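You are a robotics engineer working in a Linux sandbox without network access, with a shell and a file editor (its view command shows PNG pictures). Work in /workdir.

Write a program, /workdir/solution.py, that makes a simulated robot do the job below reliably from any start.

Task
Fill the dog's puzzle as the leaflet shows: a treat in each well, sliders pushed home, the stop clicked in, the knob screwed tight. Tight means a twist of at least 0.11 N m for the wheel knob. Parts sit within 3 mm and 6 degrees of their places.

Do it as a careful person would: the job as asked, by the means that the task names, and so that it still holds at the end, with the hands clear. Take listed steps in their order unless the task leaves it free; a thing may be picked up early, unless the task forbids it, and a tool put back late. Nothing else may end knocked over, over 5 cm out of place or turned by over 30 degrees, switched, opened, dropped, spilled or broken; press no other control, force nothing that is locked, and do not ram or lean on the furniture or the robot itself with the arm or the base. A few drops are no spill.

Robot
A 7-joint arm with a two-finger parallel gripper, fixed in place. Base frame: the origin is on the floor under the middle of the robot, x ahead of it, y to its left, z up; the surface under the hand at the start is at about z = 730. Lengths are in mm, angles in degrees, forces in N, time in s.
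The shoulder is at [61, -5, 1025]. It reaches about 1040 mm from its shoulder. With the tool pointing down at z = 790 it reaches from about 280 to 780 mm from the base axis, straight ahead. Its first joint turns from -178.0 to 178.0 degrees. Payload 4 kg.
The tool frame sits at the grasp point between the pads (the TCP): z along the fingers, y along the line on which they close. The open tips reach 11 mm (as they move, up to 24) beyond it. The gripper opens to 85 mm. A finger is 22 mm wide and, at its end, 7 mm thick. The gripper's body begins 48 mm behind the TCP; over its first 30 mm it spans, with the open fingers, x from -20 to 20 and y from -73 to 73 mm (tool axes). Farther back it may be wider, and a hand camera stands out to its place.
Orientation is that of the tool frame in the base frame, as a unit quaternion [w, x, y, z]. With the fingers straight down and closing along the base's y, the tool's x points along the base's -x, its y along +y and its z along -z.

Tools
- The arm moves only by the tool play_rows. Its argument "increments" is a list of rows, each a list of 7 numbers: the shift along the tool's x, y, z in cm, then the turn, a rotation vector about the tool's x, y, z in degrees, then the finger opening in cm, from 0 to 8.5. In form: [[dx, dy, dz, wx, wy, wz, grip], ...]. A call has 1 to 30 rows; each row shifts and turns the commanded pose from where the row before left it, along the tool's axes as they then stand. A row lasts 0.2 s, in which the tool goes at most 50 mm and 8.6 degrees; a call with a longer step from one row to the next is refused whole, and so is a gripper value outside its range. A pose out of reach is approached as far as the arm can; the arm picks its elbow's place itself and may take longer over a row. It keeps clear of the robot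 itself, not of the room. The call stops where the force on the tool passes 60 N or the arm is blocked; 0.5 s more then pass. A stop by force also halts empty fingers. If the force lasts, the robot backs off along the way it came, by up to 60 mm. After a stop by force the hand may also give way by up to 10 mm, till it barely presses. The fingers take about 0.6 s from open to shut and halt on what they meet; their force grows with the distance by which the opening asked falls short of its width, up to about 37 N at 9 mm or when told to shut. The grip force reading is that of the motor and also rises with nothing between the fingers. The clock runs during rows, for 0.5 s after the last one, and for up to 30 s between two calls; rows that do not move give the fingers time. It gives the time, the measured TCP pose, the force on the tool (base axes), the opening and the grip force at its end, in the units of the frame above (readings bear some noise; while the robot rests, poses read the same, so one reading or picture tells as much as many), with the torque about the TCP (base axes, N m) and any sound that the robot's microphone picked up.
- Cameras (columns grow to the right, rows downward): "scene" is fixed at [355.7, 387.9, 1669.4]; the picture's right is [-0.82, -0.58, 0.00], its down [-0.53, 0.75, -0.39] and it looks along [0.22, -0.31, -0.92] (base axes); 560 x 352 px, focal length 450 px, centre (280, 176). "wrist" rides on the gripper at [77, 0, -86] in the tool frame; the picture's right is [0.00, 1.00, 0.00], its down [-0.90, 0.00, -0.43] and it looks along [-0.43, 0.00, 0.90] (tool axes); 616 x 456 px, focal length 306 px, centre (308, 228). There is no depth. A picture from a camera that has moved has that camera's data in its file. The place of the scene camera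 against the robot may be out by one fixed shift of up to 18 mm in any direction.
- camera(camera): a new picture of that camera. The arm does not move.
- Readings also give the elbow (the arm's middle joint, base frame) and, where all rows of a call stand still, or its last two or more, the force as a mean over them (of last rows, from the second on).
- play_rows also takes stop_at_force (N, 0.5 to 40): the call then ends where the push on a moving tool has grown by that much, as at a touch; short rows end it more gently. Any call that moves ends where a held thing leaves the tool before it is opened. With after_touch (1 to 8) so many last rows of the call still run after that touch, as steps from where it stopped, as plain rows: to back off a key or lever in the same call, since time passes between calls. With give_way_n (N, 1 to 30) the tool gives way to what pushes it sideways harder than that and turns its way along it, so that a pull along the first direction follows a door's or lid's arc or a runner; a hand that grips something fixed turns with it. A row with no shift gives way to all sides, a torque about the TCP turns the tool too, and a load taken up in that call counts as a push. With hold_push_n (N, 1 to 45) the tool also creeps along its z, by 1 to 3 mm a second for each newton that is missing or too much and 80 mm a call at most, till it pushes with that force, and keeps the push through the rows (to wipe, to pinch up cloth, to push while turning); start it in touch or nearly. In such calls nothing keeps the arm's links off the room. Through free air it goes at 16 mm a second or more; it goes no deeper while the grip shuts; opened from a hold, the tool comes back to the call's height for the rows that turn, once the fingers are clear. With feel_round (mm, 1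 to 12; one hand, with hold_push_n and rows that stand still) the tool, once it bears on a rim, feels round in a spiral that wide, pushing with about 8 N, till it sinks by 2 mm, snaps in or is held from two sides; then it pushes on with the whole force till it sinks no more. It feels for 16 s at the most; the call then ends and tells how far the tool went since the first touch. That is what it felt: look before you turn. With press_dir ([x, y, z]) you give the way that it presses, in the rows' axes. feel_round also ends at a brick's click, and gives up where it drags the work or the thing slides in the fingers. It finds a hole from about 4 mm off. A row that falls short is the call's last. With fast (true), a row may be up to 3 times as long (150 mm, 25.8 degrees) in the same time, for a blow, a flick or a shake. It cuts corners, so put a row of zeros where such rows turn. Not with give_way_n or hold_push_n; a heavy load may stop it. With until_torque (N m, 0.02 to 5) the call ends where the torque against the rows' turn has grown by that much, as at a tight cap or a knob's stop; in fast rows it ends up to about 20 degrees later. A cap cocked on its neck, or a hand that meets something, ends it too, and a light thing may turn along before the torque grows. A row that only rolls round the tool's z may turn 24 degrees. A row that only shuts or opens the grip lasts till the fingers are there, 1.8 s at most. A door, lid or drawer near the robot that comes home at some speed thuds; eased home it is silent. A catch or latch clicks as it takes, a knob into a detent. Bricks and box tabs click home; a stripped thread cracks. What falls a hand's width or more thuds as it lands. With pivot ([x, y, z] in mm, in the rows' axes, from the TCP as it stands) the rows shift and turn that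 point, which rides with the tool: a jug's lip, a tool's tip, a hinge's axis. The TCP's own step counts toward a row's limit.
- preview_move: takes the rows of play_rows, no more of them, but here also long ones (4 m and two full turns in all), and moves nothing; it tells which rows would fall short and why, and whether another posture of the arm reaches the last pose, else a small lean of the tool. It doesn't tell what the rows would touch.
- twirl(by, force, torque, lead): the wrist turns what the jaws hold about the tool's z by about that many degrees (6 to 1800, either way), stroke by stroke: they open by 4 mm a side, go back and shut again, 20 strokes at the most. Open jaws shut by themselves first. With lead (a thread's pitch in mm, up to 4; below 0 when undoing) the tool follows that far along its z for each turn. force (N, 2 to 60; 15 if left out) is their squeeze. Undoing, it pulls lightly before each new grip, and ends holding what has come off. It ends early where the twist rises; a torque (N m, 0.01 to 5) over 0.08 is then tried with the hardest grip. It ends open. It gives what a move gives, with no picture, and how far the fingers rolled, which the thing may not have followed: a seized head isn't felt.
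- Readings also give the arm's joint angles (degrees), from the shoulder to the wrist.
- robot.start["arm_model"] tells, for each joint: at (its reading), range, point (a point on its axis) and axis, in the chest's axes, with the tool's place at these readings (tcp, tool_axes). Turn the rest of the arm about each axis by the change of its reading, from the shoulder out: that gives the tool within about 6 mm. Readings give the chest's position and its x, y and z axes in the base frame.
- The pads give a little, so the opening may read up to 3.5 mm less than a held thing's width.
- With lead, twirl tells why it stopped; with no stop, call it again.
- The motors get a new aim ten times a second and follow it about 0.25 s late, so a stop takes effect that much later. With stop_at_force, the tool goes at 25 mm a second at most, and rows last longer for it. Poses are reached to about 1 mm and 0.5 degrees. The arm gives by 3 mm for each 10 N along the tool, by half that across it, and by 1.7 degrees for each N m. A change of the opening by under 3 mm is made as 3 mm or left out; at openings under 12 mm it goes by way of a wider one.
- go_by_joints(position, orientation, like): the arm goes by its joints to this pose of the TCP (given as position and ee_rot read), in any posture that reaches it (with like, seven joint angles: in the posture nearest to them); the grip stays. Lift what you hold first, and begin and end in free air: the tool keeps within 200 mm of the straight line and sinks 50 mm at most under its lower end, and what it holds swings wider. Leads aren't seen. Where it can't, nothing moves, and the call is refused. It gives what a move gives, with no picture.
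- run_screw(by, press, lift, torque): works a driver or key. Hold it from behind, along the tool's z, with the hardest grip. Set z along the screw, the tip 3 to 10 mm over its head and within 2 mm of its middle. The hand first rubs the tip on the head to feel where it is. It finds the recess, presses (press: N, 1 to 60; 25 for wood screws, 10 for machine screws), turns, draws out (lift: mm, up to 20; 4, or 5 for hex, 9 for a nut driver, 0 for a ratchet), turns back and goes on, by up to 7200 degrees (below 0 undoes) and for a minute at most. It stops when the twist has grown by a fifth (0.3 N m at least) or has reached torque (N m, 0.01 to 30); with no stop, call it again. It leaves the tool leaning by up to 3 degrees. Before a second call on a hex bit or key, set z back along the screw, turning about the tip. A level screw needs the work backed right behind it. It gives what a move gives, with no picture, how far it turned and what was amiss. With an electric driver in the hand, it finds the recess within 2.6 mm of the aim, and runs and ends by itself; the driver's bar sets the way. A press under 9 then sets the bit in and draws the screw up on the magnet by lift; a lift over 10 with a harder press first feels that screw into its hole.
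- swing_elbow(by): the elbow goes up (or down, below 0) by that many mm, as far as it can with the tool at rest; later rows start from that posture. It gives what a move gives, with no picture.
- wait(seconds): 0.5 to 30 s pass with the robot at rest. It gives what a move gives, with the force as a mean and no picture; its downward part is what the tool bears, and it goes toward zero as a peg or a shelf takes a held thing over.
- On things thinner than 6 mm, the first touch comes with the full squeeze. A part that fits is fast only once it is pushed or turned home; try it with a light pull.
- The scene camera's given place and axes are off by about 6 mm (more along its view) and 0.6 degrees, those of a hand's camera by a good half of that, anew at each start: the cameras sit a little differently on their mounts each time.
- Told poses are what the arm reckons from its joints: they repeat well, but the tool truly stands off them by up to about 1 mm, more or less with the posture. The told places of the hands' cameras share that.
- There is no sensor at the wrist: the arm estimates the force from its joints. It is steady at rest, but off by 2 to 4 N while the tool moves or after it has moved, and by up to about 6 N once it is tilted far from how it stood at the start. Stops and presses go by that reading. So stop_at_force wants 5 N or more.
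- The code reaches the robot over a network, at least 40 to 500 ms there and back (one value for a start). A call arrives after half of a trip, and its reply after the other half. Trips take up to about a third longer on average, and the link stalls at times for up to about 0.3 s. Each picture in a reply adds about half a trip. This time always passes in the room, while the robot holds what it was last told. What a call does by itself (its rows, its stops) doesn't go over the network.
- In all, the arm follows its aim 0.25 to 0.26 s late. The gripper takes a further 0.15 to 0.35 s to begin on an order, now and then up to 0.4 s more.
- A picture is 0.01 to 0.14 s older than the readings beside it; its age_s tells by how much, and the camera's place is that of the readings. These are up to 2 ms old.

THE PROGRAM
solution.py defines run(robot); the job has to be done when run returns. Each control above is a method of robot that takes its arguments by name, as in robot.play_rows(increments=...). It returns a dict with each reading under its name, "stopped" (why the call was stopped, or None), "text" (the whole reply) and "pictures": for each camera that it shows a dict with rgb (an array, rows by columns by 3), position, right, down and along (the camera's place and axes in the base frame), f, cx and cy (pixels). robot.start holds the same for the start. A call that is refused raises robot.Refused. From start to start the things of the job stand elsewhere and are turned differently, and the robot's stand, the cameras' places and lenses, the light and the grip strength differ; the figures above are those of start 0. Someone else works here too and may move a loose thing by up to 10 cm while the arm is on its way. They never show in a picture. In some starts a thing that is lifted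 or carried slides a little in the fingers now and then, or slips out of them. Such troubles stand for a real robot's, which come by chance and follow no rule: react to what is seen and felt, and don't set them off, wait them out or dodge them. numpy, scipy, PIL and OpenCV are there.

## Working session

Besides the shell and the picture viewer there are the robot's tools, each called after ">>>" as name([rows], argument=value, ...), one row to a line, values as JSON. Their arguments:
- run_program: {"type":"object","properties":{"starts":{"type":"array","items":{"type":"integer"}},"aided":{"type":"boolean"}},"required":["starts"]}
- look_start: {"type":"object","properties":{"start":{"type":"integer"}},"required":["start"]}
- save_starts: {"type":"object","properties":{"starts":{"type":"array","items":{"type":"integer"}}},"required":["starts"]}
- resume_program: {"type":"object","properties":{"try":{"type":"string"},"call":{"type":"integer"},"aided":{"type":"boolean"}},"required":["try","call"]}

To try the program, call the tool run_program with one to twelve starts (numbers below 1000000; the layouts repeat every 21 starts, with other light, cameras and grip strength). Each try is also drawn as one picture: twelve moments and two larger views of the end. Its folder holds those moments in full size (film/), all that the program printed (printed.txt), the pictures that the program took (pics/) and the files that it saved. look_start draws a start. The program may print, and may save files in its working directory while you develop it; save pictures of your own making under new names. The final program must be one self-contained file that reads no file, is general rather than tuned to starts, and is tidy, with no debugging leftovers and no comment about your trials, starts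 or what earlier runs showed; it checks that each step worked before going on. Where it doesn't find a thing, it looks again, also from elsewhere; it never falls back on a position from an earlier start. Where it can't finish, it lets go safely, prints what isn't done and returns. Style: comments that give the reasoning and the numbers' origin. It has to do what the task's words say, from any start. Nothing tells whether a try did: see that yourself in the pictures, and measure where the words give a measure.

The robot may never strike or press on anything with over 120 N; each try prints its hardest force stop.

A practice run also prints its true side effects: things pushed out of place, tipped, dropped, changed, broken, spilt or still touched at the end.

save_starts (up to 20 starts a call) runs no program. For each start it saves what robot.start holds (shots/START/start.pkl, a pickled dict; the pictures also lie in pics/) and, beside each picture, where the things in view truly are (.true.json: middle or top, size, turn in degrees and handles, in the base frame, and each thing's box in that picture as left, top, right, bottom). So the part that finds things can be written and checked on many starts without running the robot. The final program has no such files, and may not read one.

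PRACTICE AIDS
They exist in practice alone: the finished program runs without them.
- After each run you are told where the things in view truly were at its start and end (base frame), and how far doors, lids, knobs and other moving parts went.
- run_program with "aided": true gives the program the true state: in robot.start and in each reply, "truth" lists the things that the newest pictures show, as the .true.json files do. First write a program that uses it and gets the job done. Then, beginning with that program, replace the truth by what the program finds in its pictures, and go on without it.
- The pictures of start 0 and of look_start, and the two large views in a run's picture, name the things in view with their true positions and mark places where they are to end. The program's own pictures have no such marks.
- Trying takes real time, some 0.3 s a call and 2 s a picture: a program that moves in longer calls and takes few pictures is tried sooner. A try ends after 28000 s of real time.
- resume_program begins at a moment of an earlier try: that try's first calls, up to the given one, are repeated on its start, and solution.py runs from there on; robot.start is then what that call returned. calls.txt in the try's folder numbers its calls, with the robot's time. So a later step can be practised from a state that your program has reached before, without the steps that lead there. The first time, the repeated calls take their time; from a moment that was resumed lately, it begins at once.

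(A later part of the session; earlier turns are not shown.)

View /workdir/v/a.png

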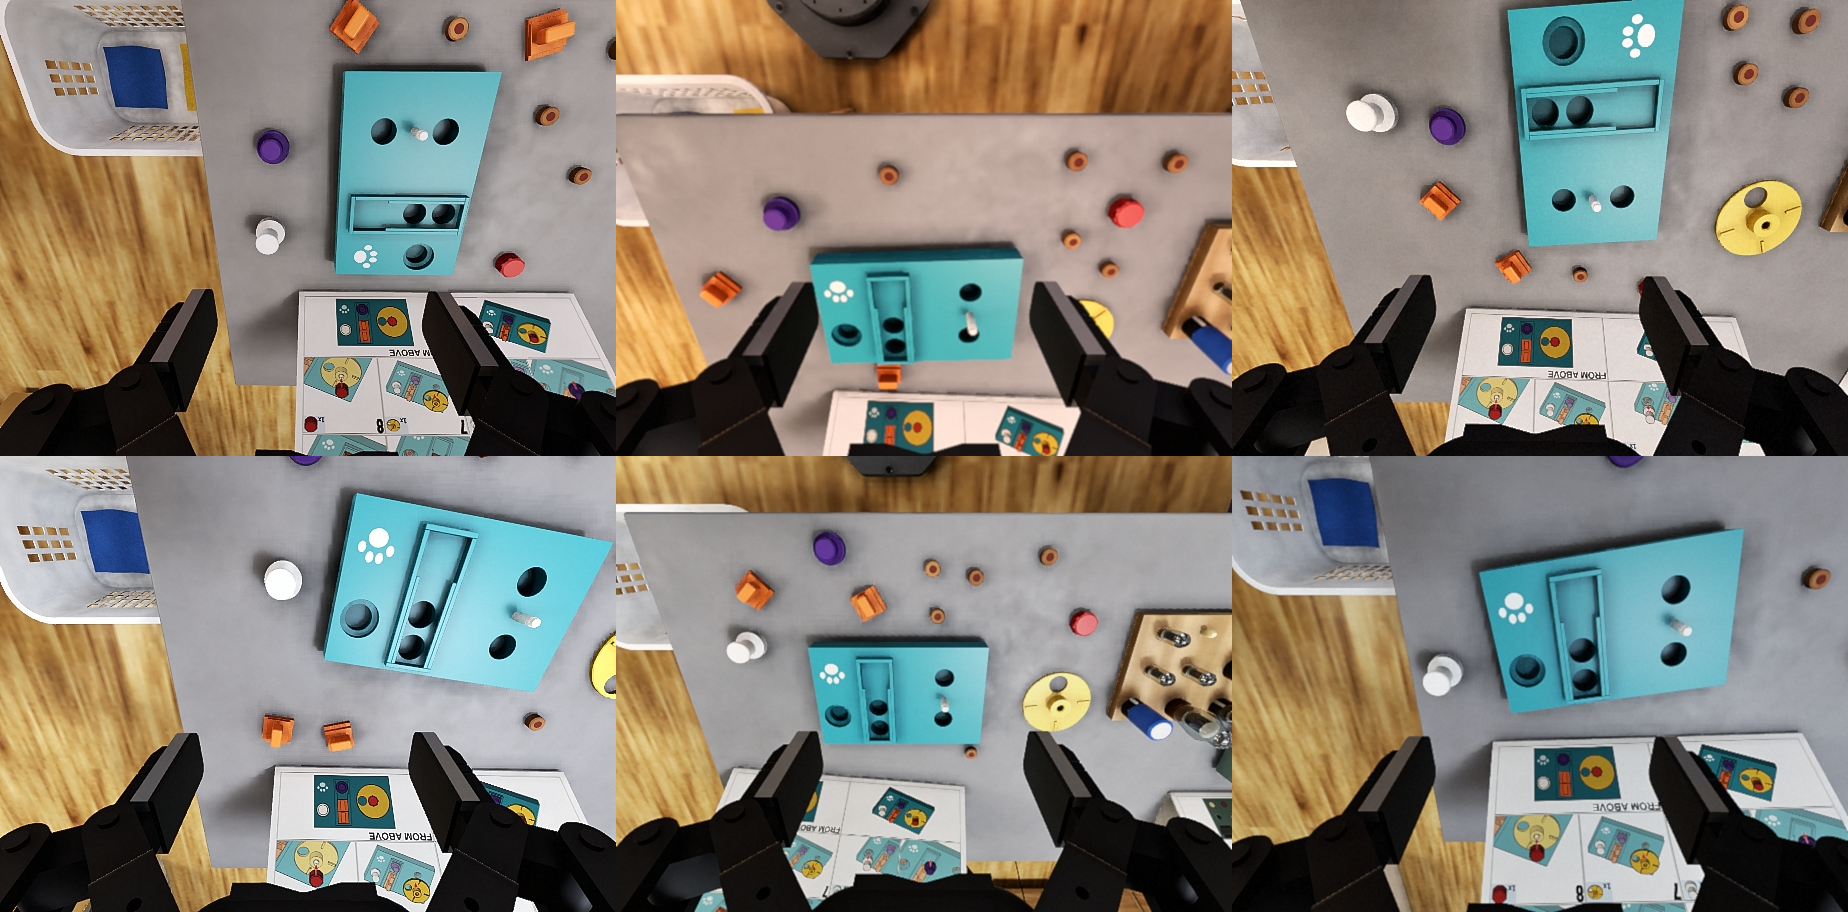

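```bash
cd /workdir; mkdir -p dev; cat > dev/explib.py <<'EOF'
import numpy as np, pickle
from scipy.spatial.transform import Rotation as Rot
R0=np.diag([-1.,1,-1])
def Rz(a): return Rot.from_euler('z',a,degrees=True).as_matrix()
def Ry(a): return Rot.from_euler('y',a,degrees=True).as_matrix()
def down(yaw,pitch=0): return Rz(yaw)@Ry(-pitch)@R0
def q2R(q): return Rot.from_quat([q[1],q[2],q[3],q[0]]).as_matrix()
class Arm:
    def __init__(s,robot):
        s.r=robot; s.upd(robot.start); s.g=8.5; s.n=0
    def upd(s,o):
        s.o=o; s.p=np.array(o['position'],float); s.R=q2R(o['ee_rot']); return o
    def rows(s,way,step=40,rs=8):
        p,R=s.p,s.R; out=[]
        for P,Q in way:
            P=np.array(P,float)
            rv=Rot.from_matrix(R.T@Q).as_rotvec(degrees=True)
            n=max(1,int(np.ceil(max(np.linalg.norm(P-p)/step,np.linalg.norm(rv)/rs))))
            d=(P-p)/n; dR=Rot.from_rotvec(rv/n,degrees=True).as_matrix()
            for i in range(n):
                out.append([*(R.T@d/10),*(rv/n),s.g]); R=R@dR
            p=P
        return [[float(x) for x in r] for r in out]
    def go(s,P,Q=None,step=40,rs=8,g=None,tail=0,**kw):
        if g is not None: s.g=g/10
        Q=s.R if Q is None else Q
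        rows=s.rows([(P,Q)],step,rs)+[[0,0,0,0,0,0,s.g]]*tail
        for i in range(0,len(rows),30):
            o=s.upd(s.r.play_rows(increments=rows[i:i+30],**kw))
        s.show('go',P)
        return o
    def show(s,t,P=None):
        o=s.o
        print(t,None if P is None else np.round(P,1),'->',o['position'],'t',o['time'],'F',o['contact_force'],'T',o['torque'],'w',o['grip_width'],o['finger_force'],'stop',o['stopped'],'J',o['joint angles'],list(o.get('pictures',{})))
    def grip(s,g):
        s.g=g/10
        s.upd(s.r.play_rows(increments=[[0,0,0,0,0,0,s.g]])); s.show('grip')
    def pic(s,name,cam='wrist'):
        o=s.upd(s.r.camera(camera=cam))
        pickle.dump(o,open(f'{name}.pkl','wb'))
        return o['pictures'][cam]
    def look(s,target,dist,yaw,pitch):
        """camera looks at target from dist; pitch = tool pitch"""
        Q=down(yaw,pitch)
        al=Q@np.array([-0.431,0,0.902])
        c=np.array(target)-dist*al
        return s.go(c-Q@np.array([77,0,-86]),Q)
EOF
cat dev/explib.py > solution.py; cat >> solution.py <<'EOF'
def run(robot):
    a=Arm(robot)
    T={}
    for t in robot.start['truth']: T.setdefault(t['name'],[]).append(t)
    print(T)
    o=a.go([500,54,1000],down(0)); print(o['text']); print(o.keys())
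    a.grip(0)
    # leaflet
    a.look([768,54,880],330,0,35); a.pic('leaf0')
    for i,(y,z) in enumerate([(160,930),(54,930),(-52,930),(160,850),(54,850),(-52,850),(160,785),(-52,785)]):
        x=720+(z-730)*0.364
        a.look([x,y,z+20],175,0,25 if z>800 else 15); a.pic(f'leaf{i+1}')
    a.go([520,0,950],down(0))
    a.grip(85)
    b=np.array(T['dog puzzle board'][0]['centre'])
    a.look([b[0],b[1],760],230,0,-25); a.pic('b0')
    for yaw in (0,90,-90):
        a.go([b[0],b[1],900],down(yaw))
        a.go([b[0],b[1],830],down(yaw)); a.pic(f'b{yaw}')
    a.go([b[0],b[1],900],down(0))
    a.go([b[0]+60,b[1],805],down(0)); a.pic(f'btrack')
    a.go([b[0]+60,b[1],900],down(0))
    for n in ['slider','cover peg','wheel knob','track stop','window wheel','round dog treat']:
        c=T[n][0]['centre']
        a.go([c[0],c[1],900],down(0))
        a.go([c[0],c[1],800],down(0)); a.pic(n.split()[-1])
        a.go([c[0],c[1],900],down(0))
EOF
```

```text
(no output)
```

>>> run_program(starts=[3], aided=true)

```text
start 3: the program crashed; ended at 7 s after 4 calls; force stops 0; side effects: none; picture: runs/003_start3/film.png
truly, at the start (base frame, mm): dog puzzle board middle [545.0, -23.0, 760.0], turned 0.0 degrees; round dog treat middle [378.0, 13.0, 736.0], turned 168.0 degrees; round dog treat middle [535.0, 203.0, 736.0], turned -28.0 degrees; round dog treat middle [464.0, 137.0, 736.0], turned -99.0 degrees; round dog treat middle [395.0, 195.0, 736.0], turned 145.0 degrees; round dog treat middle [354.0, 230.0, 736.0], turned 83.0 degrees; window wheel middle [534.0, 326.0, 741.0], turned 6.0 degrees; slider middle [383.0, 109.0, 744.0], turned -164.0 degrees; slider middle [375.0, -95.0, 744.0], turned -125.0 degrees; cover peg middle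 [619.0, -196.0, 753.0], turned 114.0 degrees; wheel knob middle [668.0, 150.0, 739.0], turned 73.0 degrees; track stop middle [502.0, -187.0, 744.0], turned 98.0 degrees; puzzle leaflet middle [817.0, 54.0, 863.0], turned -90.0 degrees
truly, at the end (base frame, mm): dog puzzle board middle [545.0, -23.0, 760.0], turned 0.0 degrees; round dog treat middle [378.0, 13.0, 736.0], turned 168.0 degrees; round dog treat middle [535.0, 203.0, 736.0], turned -28.0 degrees; round dog treat middle [464.0, 137.0, 736.0], turned -99.0 degrees; round dog treat middle [395.0, 195.0, 736.0], turned 145.0 degrees; round dog treat middle [354.0, 230.0, 736.0], turned 83.0 degrees; window wheel middle [534.0, 326.0, 741.0], turned 6.0 degrees; slider middle [383.0, 109.0, 744.0], turned -164.0 degrees; slider middle [375.0, -95.0, 744.0], turned -125.0 degrees; cover peg middle [619.0, -196.0, 753.0], turned 114.0 degrees; wheel knob middle [668.0, 150.0, 739.0], turned 73.0 degrees; puzzle leaflet middle [817.0, 54.0, 863.0], turned -90.0 degrees; capacitor middle [545.0, 428.0, 777.0], turned -70.0 degrees
, 36.0, 28.0], 'yaw': -125.0, 'tilt': 0, 'foot_top_z': [730.0, 758.0]}], 'cover peg': [{'name': 'cover peg', 'centre': [619.0, -196.0, 753.0], 'size': [40.0, 40.0, 46.0], 'yaw': 114.0, 'tilt': 0, 'foot_top_z': [730.0, 776.0]}], 'wheel knob': [{'name': 'wheel knob', 'centre': [668.0, 150.0, 739.0], 'size': [32.0, 32.0, 18.0], 'yaw': 73.0, 'tilt': 0, 'foot_top_z': [730.0, 748.0]}], 'track stop': [{'name': 'track stop', 'centre': [502.0, -187.0, 744.0], 'size': [40.0, 39.0, 28.0], 'yaw': 98.0, 'tilt': 0, 'foot_top_z': [730.0, 758.0]}], 'puzzle leaflet': [{'name': 'puzzle leaflet', 'centre': [817.0, 54.0, 863.0], 'size': [420.0, 193.0, 265.0], 'yaw': -90.0, 'tilt': 0, 'foot_top_z': [730.0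, 995.0]}]}
go [ 500   54 1000] -> [500.3, 53.6, 999.7] t 1.7 F [-0.7, -0.1, -0.1] T [-0.02, -0.32, -0.01] w 85.3 0.0 stop None J [35.3, 23.5, 41.4, 90.8, -15.9, 71.7, -171.4] []
time: 1.7
position: [500.3, 53.6, 999.7]
ee_rot: [0.001, 0.0, 1.0, -0.003]
contact_force: [-0.7, -0.1, -0.1]
torque: [-0.02, -0.32, -0.01]
grip_width: 85.3
finger_force: 0.0
joint angles: [35.3, 23.5, 41.4, 90.8, -15.9, 71.7, -171.4]
elbow: [203.9, 94.0, 1409.1]
joints allow a turn about the tool's z of: [50.0, -360.0]
chest position: [-0.1, 0.1, 1024.8]
chest axes: [[1.0, 0.0, 0.0], [0.0, 1.0, 0.0], [0.0, 0.0, 1.0]]
dict_keys(['stopped', 'text', 'time', 'position', 'ee_rot', 'contact_force', 'torque', 'grip_width', 'finger_force', 'joint angles', 'elbow', "joints allow a turn about the tool's z of", 'chest position', 'chest axes', 'truth', 'pictures'])
grip None -> [499.6, 53.4, 999.8] t 3.9 F [-0.2, 0.0, -0.8] T [-0.14, -0.21, -0.04] w 0.0 26.3 stop None J [35.2, 23.4, 41.3, 90.8, -16.0, 71.8, -171.1] []
go [ 593.2   54.  1016. ] -> [593.8, 53.1, 1016.9] t 5.8 F [-1.3, -0.3, 0.3] T [0.04, -0.27, 0.09] w 0.0 26.7 stop None J [49.0, 16.3, 51.5, 110.1, -26.0, 26.4, -162.7] []
Traceback (most recent call last):
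  File "solution.py", line 56, in run
    a.look([768,54,880],330,0,35); a.pic('leaf0')
                                   ~~~~~^^^^^^^^^
  File "solution.py", line 39, in pic
    o=s.upd(s.r.camera(camera=cam))
  File "solution.py", line 12, in upd
    s.o=o; s.p=np.array(o['position'],float); s.R=q2R(o['ee_rot']); return o
                        ~^^^^^^^^^^^^
KeyError: 'position'
```

```bash
cd /workdir; sed -i "s/o=s.upd(s.r.camera(camera=cam))/o=dict(s.r.camera(camera=cam)); o['tcp']=s.p; o['R']=s.R; print(name,o.keys(),o['text'])/" dev/explib.py solution.py; ls -R runs/003_start3; cat runs/003_start3/calls.txt
```

```text
runs/003_start3:
calls.txt
film
film.png
pics
printed.txt
solution.py

runs/003_start3/film:
00_0s.png
01_0s.png
02_0s.png
03_6s.png
04_6s.png
05_6s.png
06_6s.png
07_6s.png
08_6s.png
09_7s.png
10_7s.png
11_7s.png

runs/003_start3/pics:
000_scene.json
000_scene.png
000_wrist.json
000_wrist.png
005_wrist.json
005_wrist.png
1 1.7 s play_rows
2 3.9 s play_rows
3 5.8 s play_rows
4 6.3 s camera
```

>>> run_program(starts=[3], aided=true)

```text
start 3: the program ran to its end; ended at 103 s after 61 calls; force stops 0; side effects: none; picture: runs/004_start3/film.png
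truly, at the start (base frame, mm): dog puzzle board middle [545.0, -23.0, 760.0], turned 0.0 degrees; round dog treat middle [378.0, 13.0, 736.0], turned 168.0 degrees; round dog treat middle [535.0, 203.0, 736.0], turned -28.0 degrees; round dog treat middle [464.0, 137.0, 736.0], turned -99.0 degrees; round dog treat middle [395.0, 195.0, 736.0], turned 145.0 degrees; round dog treat middle [354.0, 230.0, 736.0], turned 83.0 degrees; window wheel middle [534.0, 326.0, 741.0], turned 6.0 degrees; slider middle [383.0, 109.0, 744.0], turned -164.0 degrees; slider middle [375.0, -95.0, 744.0], turned -125.0 degrees; cover peg middle [619.0, -196.0, 753.0], turned 114.0 degrees; wheel knob middle [668.0, 150.0, 739.0], turned 73.0 degrees; track stop middle [502.0, -187.0, 744.0], turned 98.0 degrees; puzzle leaflet middle [817.0, 54.0, 863.0], turned -90.0 degrees
truly, at the end (base frame, mm): dog puzzle board middle [545.0, -23.0, 760.0], turned 0.0 degrees; round dog treat middle [378.0, 13.0, 736.0], turned 168.0 degrees; round dog treat middle [535.0, 203.0, 736.0], turned -28.0 degrees; round dog treat middle [464.0, 137.0, 736.0], turned -99.0 degrees; round dog treat middle [395.0, 195.0, 736.0], turned 145.0 degrees; round dog treat middle [354.0, 230.0, 736.0], turned 83.0 degrees; window wheel middle [442.0, 327.0, 741.0], turned 3.0 degrees; slider middle [383.0, 109.0, 744.0], turned -164.0 degrees; slider middle [375.0, -95.0, 744.0], turned -125.0 degrees; wheel knob middle [668.0, 150.0, 739.0], turned 73.0 degrees; track stop middle [502.0, -187.0, 744.0], turned 98.0 degrees; puzzle leaflet middle [817.0, 54.0, 863.0], turned -90.0 degrees; small valve middle [425.0, 437.0, 767.0], turned -90.0 degrees
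, -196.4, 899.2] t 72.6 F [-1.2, 0.1, 0.7] T [-0.2, -0.36, 0.04] w 85.3 0.1 stop None J [11.4, 68.3, 89.2, 67.9, -69.6, 97.1, -122.4] []
go [668. 150. 900.] -> [667.3, 149.2, 901.5] t 76.1 F [-0.6, 0.6, -0.6] T [-0.26, -0.24, 0.08] w 85.3 0.1 stop None J [39.7, 70.4, 89.9, 57.0, -73.6, 100.7, -161.1] []
go [668. 150. 800.] -> [667.9, 150.1, 799.2] t 78.3 F [-0.1, -1.1, -0.4] T [0.15, -0.18, 0.03] w 85.3 0.0 stop None J [41.8, 78.5, 86.8, 63.8, -78.1, 92.2, -158.0] []
knob dict_keys(['stopped', 'text', 'taken', 'truth', 'pictures', 'tcp', 'R']) taken
go [668. 150. 900.] -> [667.8, 150.2, 901.3] t 80.5 F [-1.1, 0.6, -0.4] T [-0.17, -0.26, 0.07] w 85.3 0.0 stop None J [40.1, 70.6, 90.2, 57.1, -73.4, 100.4, -161.4] []
go [ 502. -187.  900.] -> [499.8, -186.2, 897.7] t 83.4 F [-0.5, 1.7, 0.0] T [-0.34, -0.16, -0.03] w 85.3 0.2 stop None J [19.7, 63.1, 93.2, 94.9, -63.3, 91.0, -104.2] []
go [ 502. -187.  800.] -> [501.7, -187.4, 799.6] t 85.1 F [0.3, 0.1, 0.0] T [-0.12, -0.14, 0.12] w 85.3 0.1 stop None J [18.9, 71.4, 86.0, 99.9, -71.9, 83.0, -100.6] []
stop dict_keys(['stopped', 'text', 'taken', 'truth', 'pictures', 'tcp', 'R']) taken
go [ 502. -187.  900.] -> [502.4, -187.7, 900.9] t 87.4 F [0.7, 0.2, 0.6] T [-0.17, 0.07, -0.09] w 85.3 0.0 stop None J [19.7, 63.0, 93.4, 94.2, -63.0, 91.1, -104.8] []
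go [534. 326. 900.] -> [531.9, 326.9, 900.1] t 91.2 F [-1.8, -0.4, -0.4] T [-0.11, -0.43, -0.03] w 85.3 0.1 stop None J [67.1, 71.7, 96.8, 71.8, -74.3, 102.2, -172.4] []
go [534. 326. 800.] -> [534.6, 326.0, 799.2] t 92.7 F [-0.1, 0.0, -0.2] T [-0.13, -0.15, 0.01] w 85.3 0.1 stop None J [68.3, 80.1, 92.4, 78.4, -80.9, 94.3, -169.3] []
wheel dict_keys(['stopped', 'text', 'taken', 'truth', 'pictures', 'tcp', 'R']) taken
go [534. 326. 900.] -> [534.3, 326.3, 899.8] t 95.8 F [-0.8, -0.6, 0.4] T [0.0, -0.19, -0.06] w 85.3 0.0 stop None J [67.2, 71.7, 97.0, 72.3, -74.6, 101.7, -172.2] []
go [378.  13. 900.] -> [376.8, 13.4, 902.3] t 99.2 F [-0.4, 0.6, -0.7] T [-0.34, -0.09, -0.01] w 85.3 0.0 stop None J [59.2, 58.5, 108.0, 123.8, -54.4, 85.8, -112.0] []
go [378.  13. 800.] -> [376.7, 12.8, 799.4] t 100.9 F [1.1, -0.7, -0.8] T [-0.02, -0.04, -0.07] w 85.3 0.0 stop None J [53.9, 68.2, 94.2, 131.0, -70.4, 79.0, -103.8] []
treat dict_keys(['stopped', 'text', 'taken', 'truth', 'pictures', 'tcp', 'R']) taken
go [378.  13. 900.] -> [378.3, 13.7, 901.0] t 103.0 F [-0.2, -0.3, -0.1] T [-0.17, -0.21, -0.08] w 85.3 0.0 stop None J [59.0, 58.5, 107.6, 123.7, -54.8, 85.6, -111.9] []
```

```bash
cd /workdir; cat > dev/sheet.py <<'EOF'
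import sys,pickle,numpy as np,cv2
def load(f):
    o=pickle.load(open(f,'rb')); return list(o['pictures'].values())[0]
def sheet(ims,cols,out,scale=1):
    ims=[cv2.resize(i,None,fx=scale,fy=scale,interpolation=cv2.INTER_CUBIC) for i in ims]
    while len(ims)%cols: ims.append(ims[0]*0)
    cv2.imwrite(out,np.vstack([np.hstack(ims[k:k+cols]) for k in range(0,len(ims),cols)])[...,::-1])
EOF
ls runs/004_start3; cut -c1-220 runs/004_start3/printed.txt | sed -n 14,60p; python3 -c "
import sys; sys.path.insert(0,'dev')
from sheet import *
d='runs/004_start3/'
sheet([load(d+f'leaf{i}.pkl')['rgb'][::-1,::-1] for i in [0,1,2,3]],2,'v/a.png',1.5)
sheet([load(d+f'leaf{i}.pkl')['rgb'][::-1,::-1] for i in [4,6,7,8]],2,'v/b.png',1.5)
"
```

```text
b-90.pkl
b0.pkl
b90.pkl
btrack.pkl
calls.txt
film
film.png
knob.pkl
leaf0.pkl
leaf1.pkl
leaf2.pkl
leaf3.pkl
leaf4.pkl
leaf5.pkl
leaf6.pkl
leaf7.pkl
leaf8.pkl
peg.pkl
pics
printed.txt
slider.pkl
solution.py
stop.pkl
treat.pkl
wheel.pkl
chest axes: [[1.0, 0.0, 0.0], [0.0, 1.0, 0.0], [0.0, 0.0, 1.0]]
dict_keys(['stopped', 'text', 'time', 'position', 'ee_rot', 'contact_force', 'torque', 'grip_width', 'finger_force', 'joint angles', 'elbow', "joints allow a turn about the tool's z of", 'chest position', 'chest axes', '
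grip None -> [499.6, 53.4, 999.8] t 3.9 F [-0.2, 0.0, -0.8] T [-0.14, -0.21, -0.04] w 0.0 26.3 stop None J [35.2, 23.4, 41.3, 90.8, -16.0, 71.8, -171.1] []
go [ 593.2   54.  1016. ] -> [593.8, 53.1, 1016.9] t 5.8 F [-1.3, -0.3, 0.3] T [0.04, -0.27, 0.09] w 0.0 26.7 stop None J [49.0, 16.3, 51.5, 110.1, -26.0, 26.4, -162.7] []
leaf0 dict_keys(['stopped', 'text', 'taken', 'truth', 'pictures', 'tcp', 'R']) taken
go [ 763.9  160.  1015.8] -> [764.3, 159.8, 1014.9] t 8.8 F [-1.4, -0.2, 0.2] T [-0.12, -0.35, 0.0] w 0.0 26.8 stop None J [35.8, 47.9, 50.9, 56.0, -37.0, 64.4, -175.4] []
leaf1 dict_keys(['stopped', 'text', 'taken', 'truth', 'pictures', 'tcp', 'R']) taken
go [ 763.9   54.  1015.8] -> [762.9, 54.9, 1015.5] t 11.1 F [-1.6, 1.0, 0.3] T [-0.15, -0.34, -0.03] w 0.0 26.8 stop None J [26.9, 44.1, 48.3, 62.4, -38.6, 61.4, -163.2] []
leaf2 dict_keys(['stopped', 'text', 'taken', 'truth', 'pictures', 'tcp', 'R']) taken
go [ 763.9  -52.  1015.8] -> [763.7, -52.3, 1016.5] t 14.0 F [-1.5, -0.2, 0.6] T [-0.02, -0.35, -0.06] w 0.0 26.4 stop None J [15.2, 43.5, 45.5, 62.0, -40.7, 62.4, -152.8] []
leaf3 dict_keys(['stopped', 'text', 'taken', 'truth', 'pictures', 'tcp', 'R']) taken
go [734.7 160.  935.8] -> [736.7, 159.7, 935.9] t 16.7 F [-0.7, -1.1, 0.3] T [-0.01, -0.23, 0.01] w 0.0 26.5 stop None J [40.5, 48.1, 49.5, 72.7, -40.1, 49.9, -169.9] []
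leaf4 dict_keys(['stopped', 'text', 'taken', 'truth', 'pictures', 'tcp', 'R']) taken
go [734.7  54.  935.8] -> [734.3, 54.9, 935.2] t 18.9 F [-1.4, -0.6, 1.3] T [0.03, -0.12, 0.12] w 0.0 26.5 stop None J [29.6, 43.9, 45.3, 78.8, -42.8, 46.7, -155.8] []
leaf5 dict_keys(['stopped', 'text', 'taken', 'truth', 'pictures', 'tcp', 'R']) taken
go [734.7 -52.  935.8] -> [733.9, -52.8, 936.0] t 21.2 F [-0.8, -0.5, 0.0] T [0.01, -0.1, 0.16] w 0.0 27.2 stop None J [17.2, 43.2, 42.4, 78.4, -44.5, 48.1, -144.3] []
leaf6 dict_keys(['stopped', 'text', 'taken', 'truth', 'pictures', 'tcp', 'R']) taken
go [722.9 160.  874.8] -> [723.4, 159.8, 875.5] t 24.6 F [-2.6, 0.7, 0.7] T [-0.17, -0.36, -0.05] w 0.0 26.8 stop None J [35.6, 54.2, 45.7, 66.4, -39.7, 58.4, -171.5] []
leaf7 dict_keys(['stopped', 'text', 'taken', 'truth', 'pictures', 'tcp', 'R']) taken
go [722.9 -52.  874.8] -> [723.7, -51.1, 875.2] t 27.4 F [0.7, -0.1, -0.5] T [-0.09, -0.07, 0.05] w 0.0 26.5 stop None J [14.4, 51.0, 41.3, 70.9, -41.6, 57.1, -148.8] []
leaf8 dict_keys(['stopped', 'text', 'taken', 'truth', 'pictures', 'tcp', 'R']) taken
go [520   0 950] -> [520.2, 0.3, 950.2] t 30.2 F [-0.1, -0.7, -0.2] T [0.1, -0.2, -0.06] w 0.0 27.1 stop None J [32.6, 31.4, 50.5, 93.2, -25.2, 67.6, -156.6] []
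grip None -> [520.6, 0.1, 949.9] t 31.9 F [0.0, -0.5, -0.4] T [0.07, -0.19, -0.06] w 85.3 0.0 stop None J [32.5, 31.5, 50.4, 93.0, -25.3, 67.7, -156.6] []
go [576.3 -23.  879.4] -> [575.5, -21.9, 879.3] t 34.3 F [-0.7, 0.0, -0.1] T [-0.19, -0.28, 0.01] w 85.3 0.0 stop None J [13.7, 59.9, 42.7, 53.8, -28.2, 100.9, -159.8] []
b0 dict_keys(['stopped', 'text', 'taken', 'truth', 'pictures', 'tcp', 'R']) taken
go [545. -23. 900.] -> [544.8, -22.6, 900.6] t 36.7 F [-1.4, -0.2, -0.7] T [-0.08, -0.36, 0.01] w 85.3 0.0 stop None J [26.6, 38.3, 48.6, 92.5, -31.3, 63.8, -150.1] []
go [545. -23. 830.] -> [545.2, -23.8, 828.8] t 38.0 F [-1.7, -1.4, 0.9] T [0.06, -0.37, -0.1] w 85.3 0.2 stop None J [24.3, 44.1, 44.5, 96.9, -36.6, 54.7, -145.7] []
b0 dict_keys(['stopped', 'text', 'taken', 'truth', 'pictures', 'tcp', 'R']) taken
go [545. -23. 900.] -> [545.1, -22.1, 900.7] t 42.1 F [-0.4, -0.4, -1.1] T [-0.08, -0.2, 0.06] w 85.3 0.1 stop None J [13.0, 32.8, 24.4, 92.3, -15.3, 57.9, -73.9] []
go [545. -23. 830.] -> [544.5, -23.5, 829.4] t 43.4 F [-0.5, 0.8, 0.2] T [-0.2, -0.25, 0.16] w 85.3 0.2 stop None J [11.0, 39.0, 22.0, 96.4, -18.6, 48.3, -71.0] []
b90 dict_keys(['stopped', 'text', 'taken', 'truth', 'pictures', 'tcp', 'R']) taken
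go [545. -23. 900.] -> [543.7, -24.2, 888.4] t 49.5 F [-0.2, -1.2, -0.4] T [-0.02, -0.13, 0.01] w 85.3 0.1 stop None J [34.6, 84.7, 118.3, 94.3, -82.0, 117.5, -175.3] []
go [545. -23. 830.] -> [542.5, -23.9, 888.2] t 50.6 F [0.0, -0.7, -0.3] T [0.04, -0.14, 0.0] w 85.3 0.0 stop None J [34.9, 84.7, 118.3, 94.6, -81.8, 117.3, -175.2] []
b-90 dict_keys(['stopped', 'text', 'taken', 'truth', 'pictures', 'tcp', 'R']) taken
go [545. -23. 900.] -> [544.6, -23.9, 899.3] t 54.4 F [-0.7, 0.2, -0.3] T [-0.1, -0.26, -0.05] w 85.3 0.0 stop None J [39.2, 67.0, 97.5, 92.9, -66.2, 95.7, -123.8] []
go [605. -23. 805.] -> [606.1, -22.6, 805.1] t 56.0 F [-1.8, -0.2, 0.4] T [-0.11, -0.31, 0.08] w 85.3 0.1 stop None J [33.9, 76.8, 89.9, 84.8, -76.8, 91.3, -129.2] []
btrack dict_keys(['stopped', 'text', 'taken', 'truth', 'pictures', 'tcp', 'R']) taken
go [605. -23. 900.] -> [604.0, -22.8, 900.0] t 58.3 F [1.0, 0.7, 0.1] T [-0.27, 0.11, -0.08] w 85.3 0.0 stop None J [33.8, 68.8, 95.0, 80.2, -70.1, 98.0, -131.0] []
go [383. 109. 900.] -> [381.7, 108.6, 899.2] t 60.9 F [-0.5, 0.7, -0.6] T [-0.1, -0.24, -0.05] w 85.3 0.1 stop None J [71.4, 66.7, 111.4, 120.3, -59.1, 94.8, -124.9] []
go [383. 109. 800.] -> [383.7, 109.5, 800.3] t 63.1 F [-1.2, 0.9, 1.0] T [-0.11, -0.33, 0.08] w 85.3 0.1 stop None J [68.8, 76.5, 100.0, 126.4, -72.9, 89.9, -121.2] []
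slider dict_keys(['stopped', 'text', 'taken', 'truth', 'pictures', 'tcp', 'R']) taken
go [383. 109. 900.] -> [382.6, 108.3, 901.0] t 65.2 F [-1.1, -0.1, -1.1] T [-0.09, -0.2, 0.02] w 85.3 0.0 stop None J [71.1, 66.4, 111.4, 120.0, -59.0, 95.2, -125.2] []
go [ 619. -196.  900.] -> [620.0, -195.7, 897.4] t 68.2 F [-1.3, -0.7, -1.4] T [-0.03, -0.44, 0.17] w 85.3 0.0 stop None J [10.9, 68.6, 88.8, 66.5, -69.6, 97.8, -123.3] []
go [ 619. -196.  800.] -> [620.2, -195.4, 800.0] t 69.7 F [-0.4, 0.5, 0.4] T [-0.21, -0.23, -0.11] w 85.3 0.1 stop None J [12.5, 76.1, 85.1, 73.7, -75.5, 89.2, -119.5] []
peg dict_keys(['stopped', 'text', 'taken', 'truth', 'pictures', 'tcp', 'R']) taken
go [ 619. -196.  900.] -> [618.4, -196.4, 899.2] t 72.6 F [-1.2, 0.1, 0.7] T [-0.2, -0.36, 0.04] w 85.3 0.1 stop None J [11.4, 68.3, 89.2, 67.9, -69.6, 97.1, -122.4] []
go [668. 150. 900.] -> [667.3, 149.2, 901.5] t 76.1 F [-0.6, 0.6, -0.6] T [-0.26, -0.24, 0.08] w 85.3 0.1 stop None J [39.7, 70.4, 89.9, 57.0, -73.6, 100.7, -161.1] []
```

View /workdir/v/a.png

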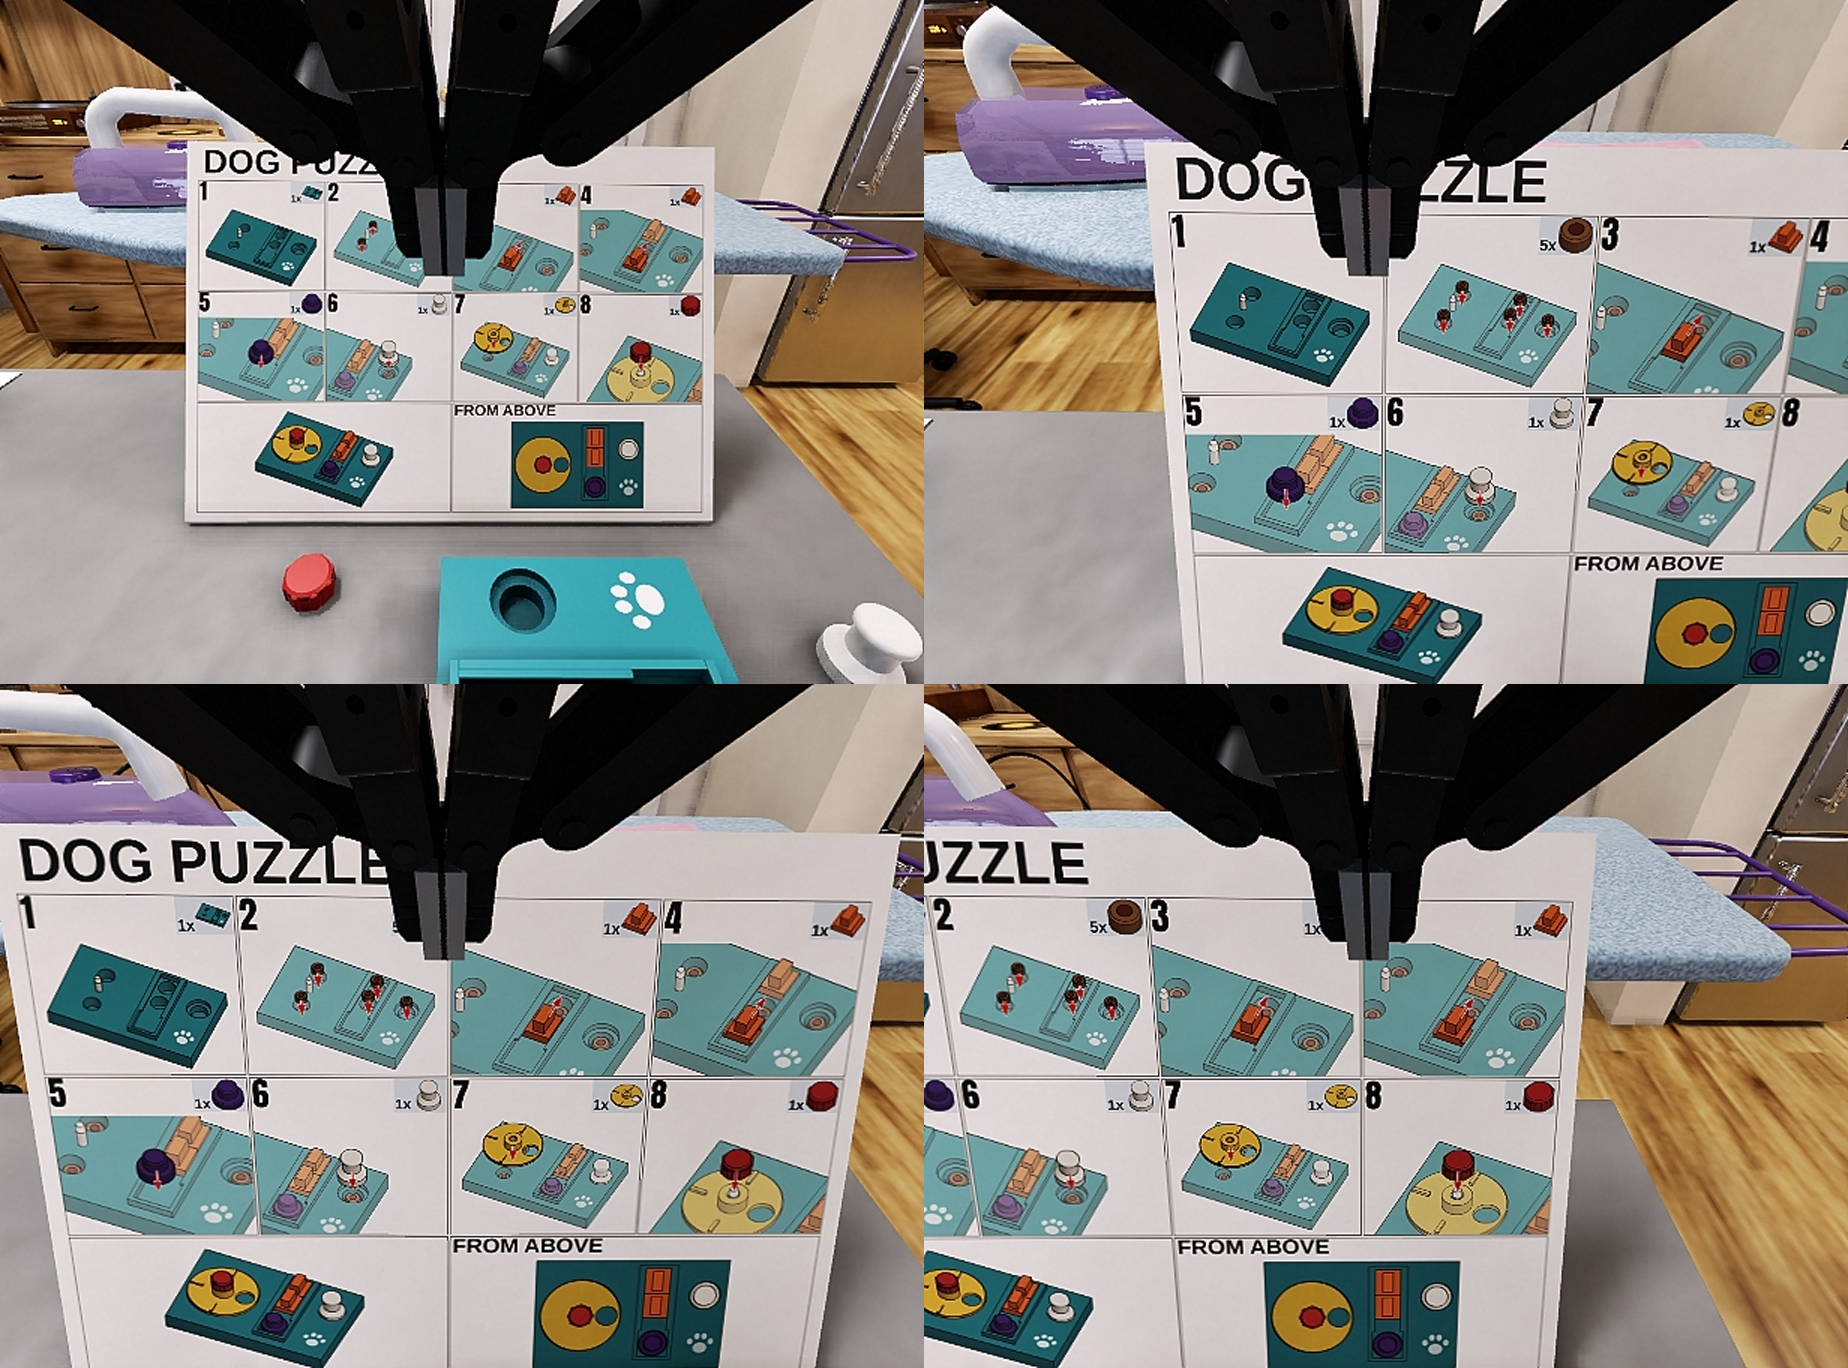

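View /workdir/v/b.png

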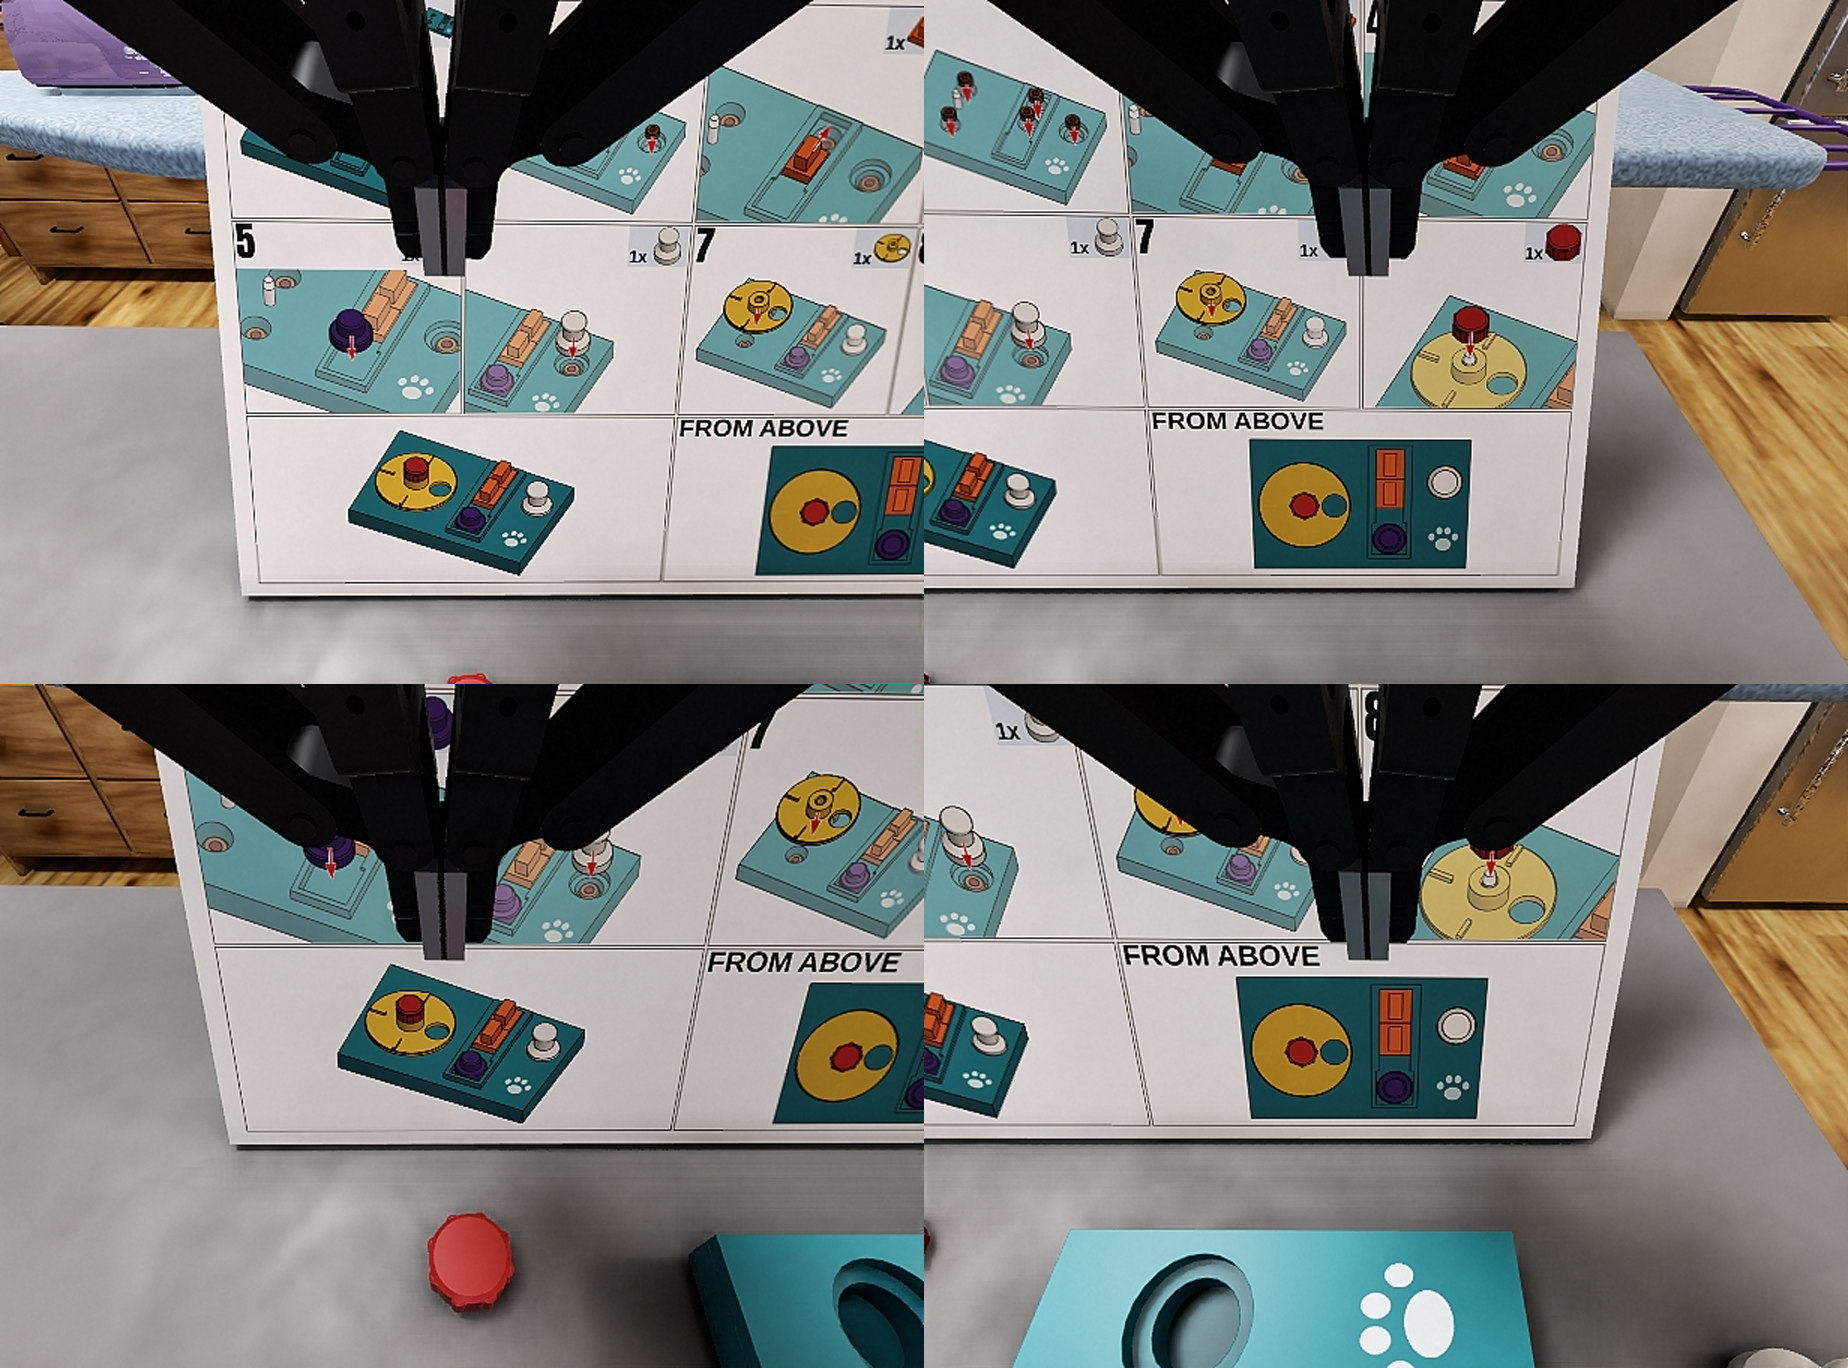

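```bash
cd /workdir; python3 -c "
import sys; sys.path.insert(0,'dev')
from sheet import *
d='runs/004_start3/'
sheet([load(d+f'{i}.pkl')['rgb'] for i in ['b0','b90','b-90','btrack']],2,'v/a.png',1.5)
sheet([load(d+f'{i}.pkl')['rgb'][90:330,188:428] for i in ['slider','peg','knob','stop','wheel','treat']],3,'v/b.png',2.5)
"
```

```text
(no output)
```

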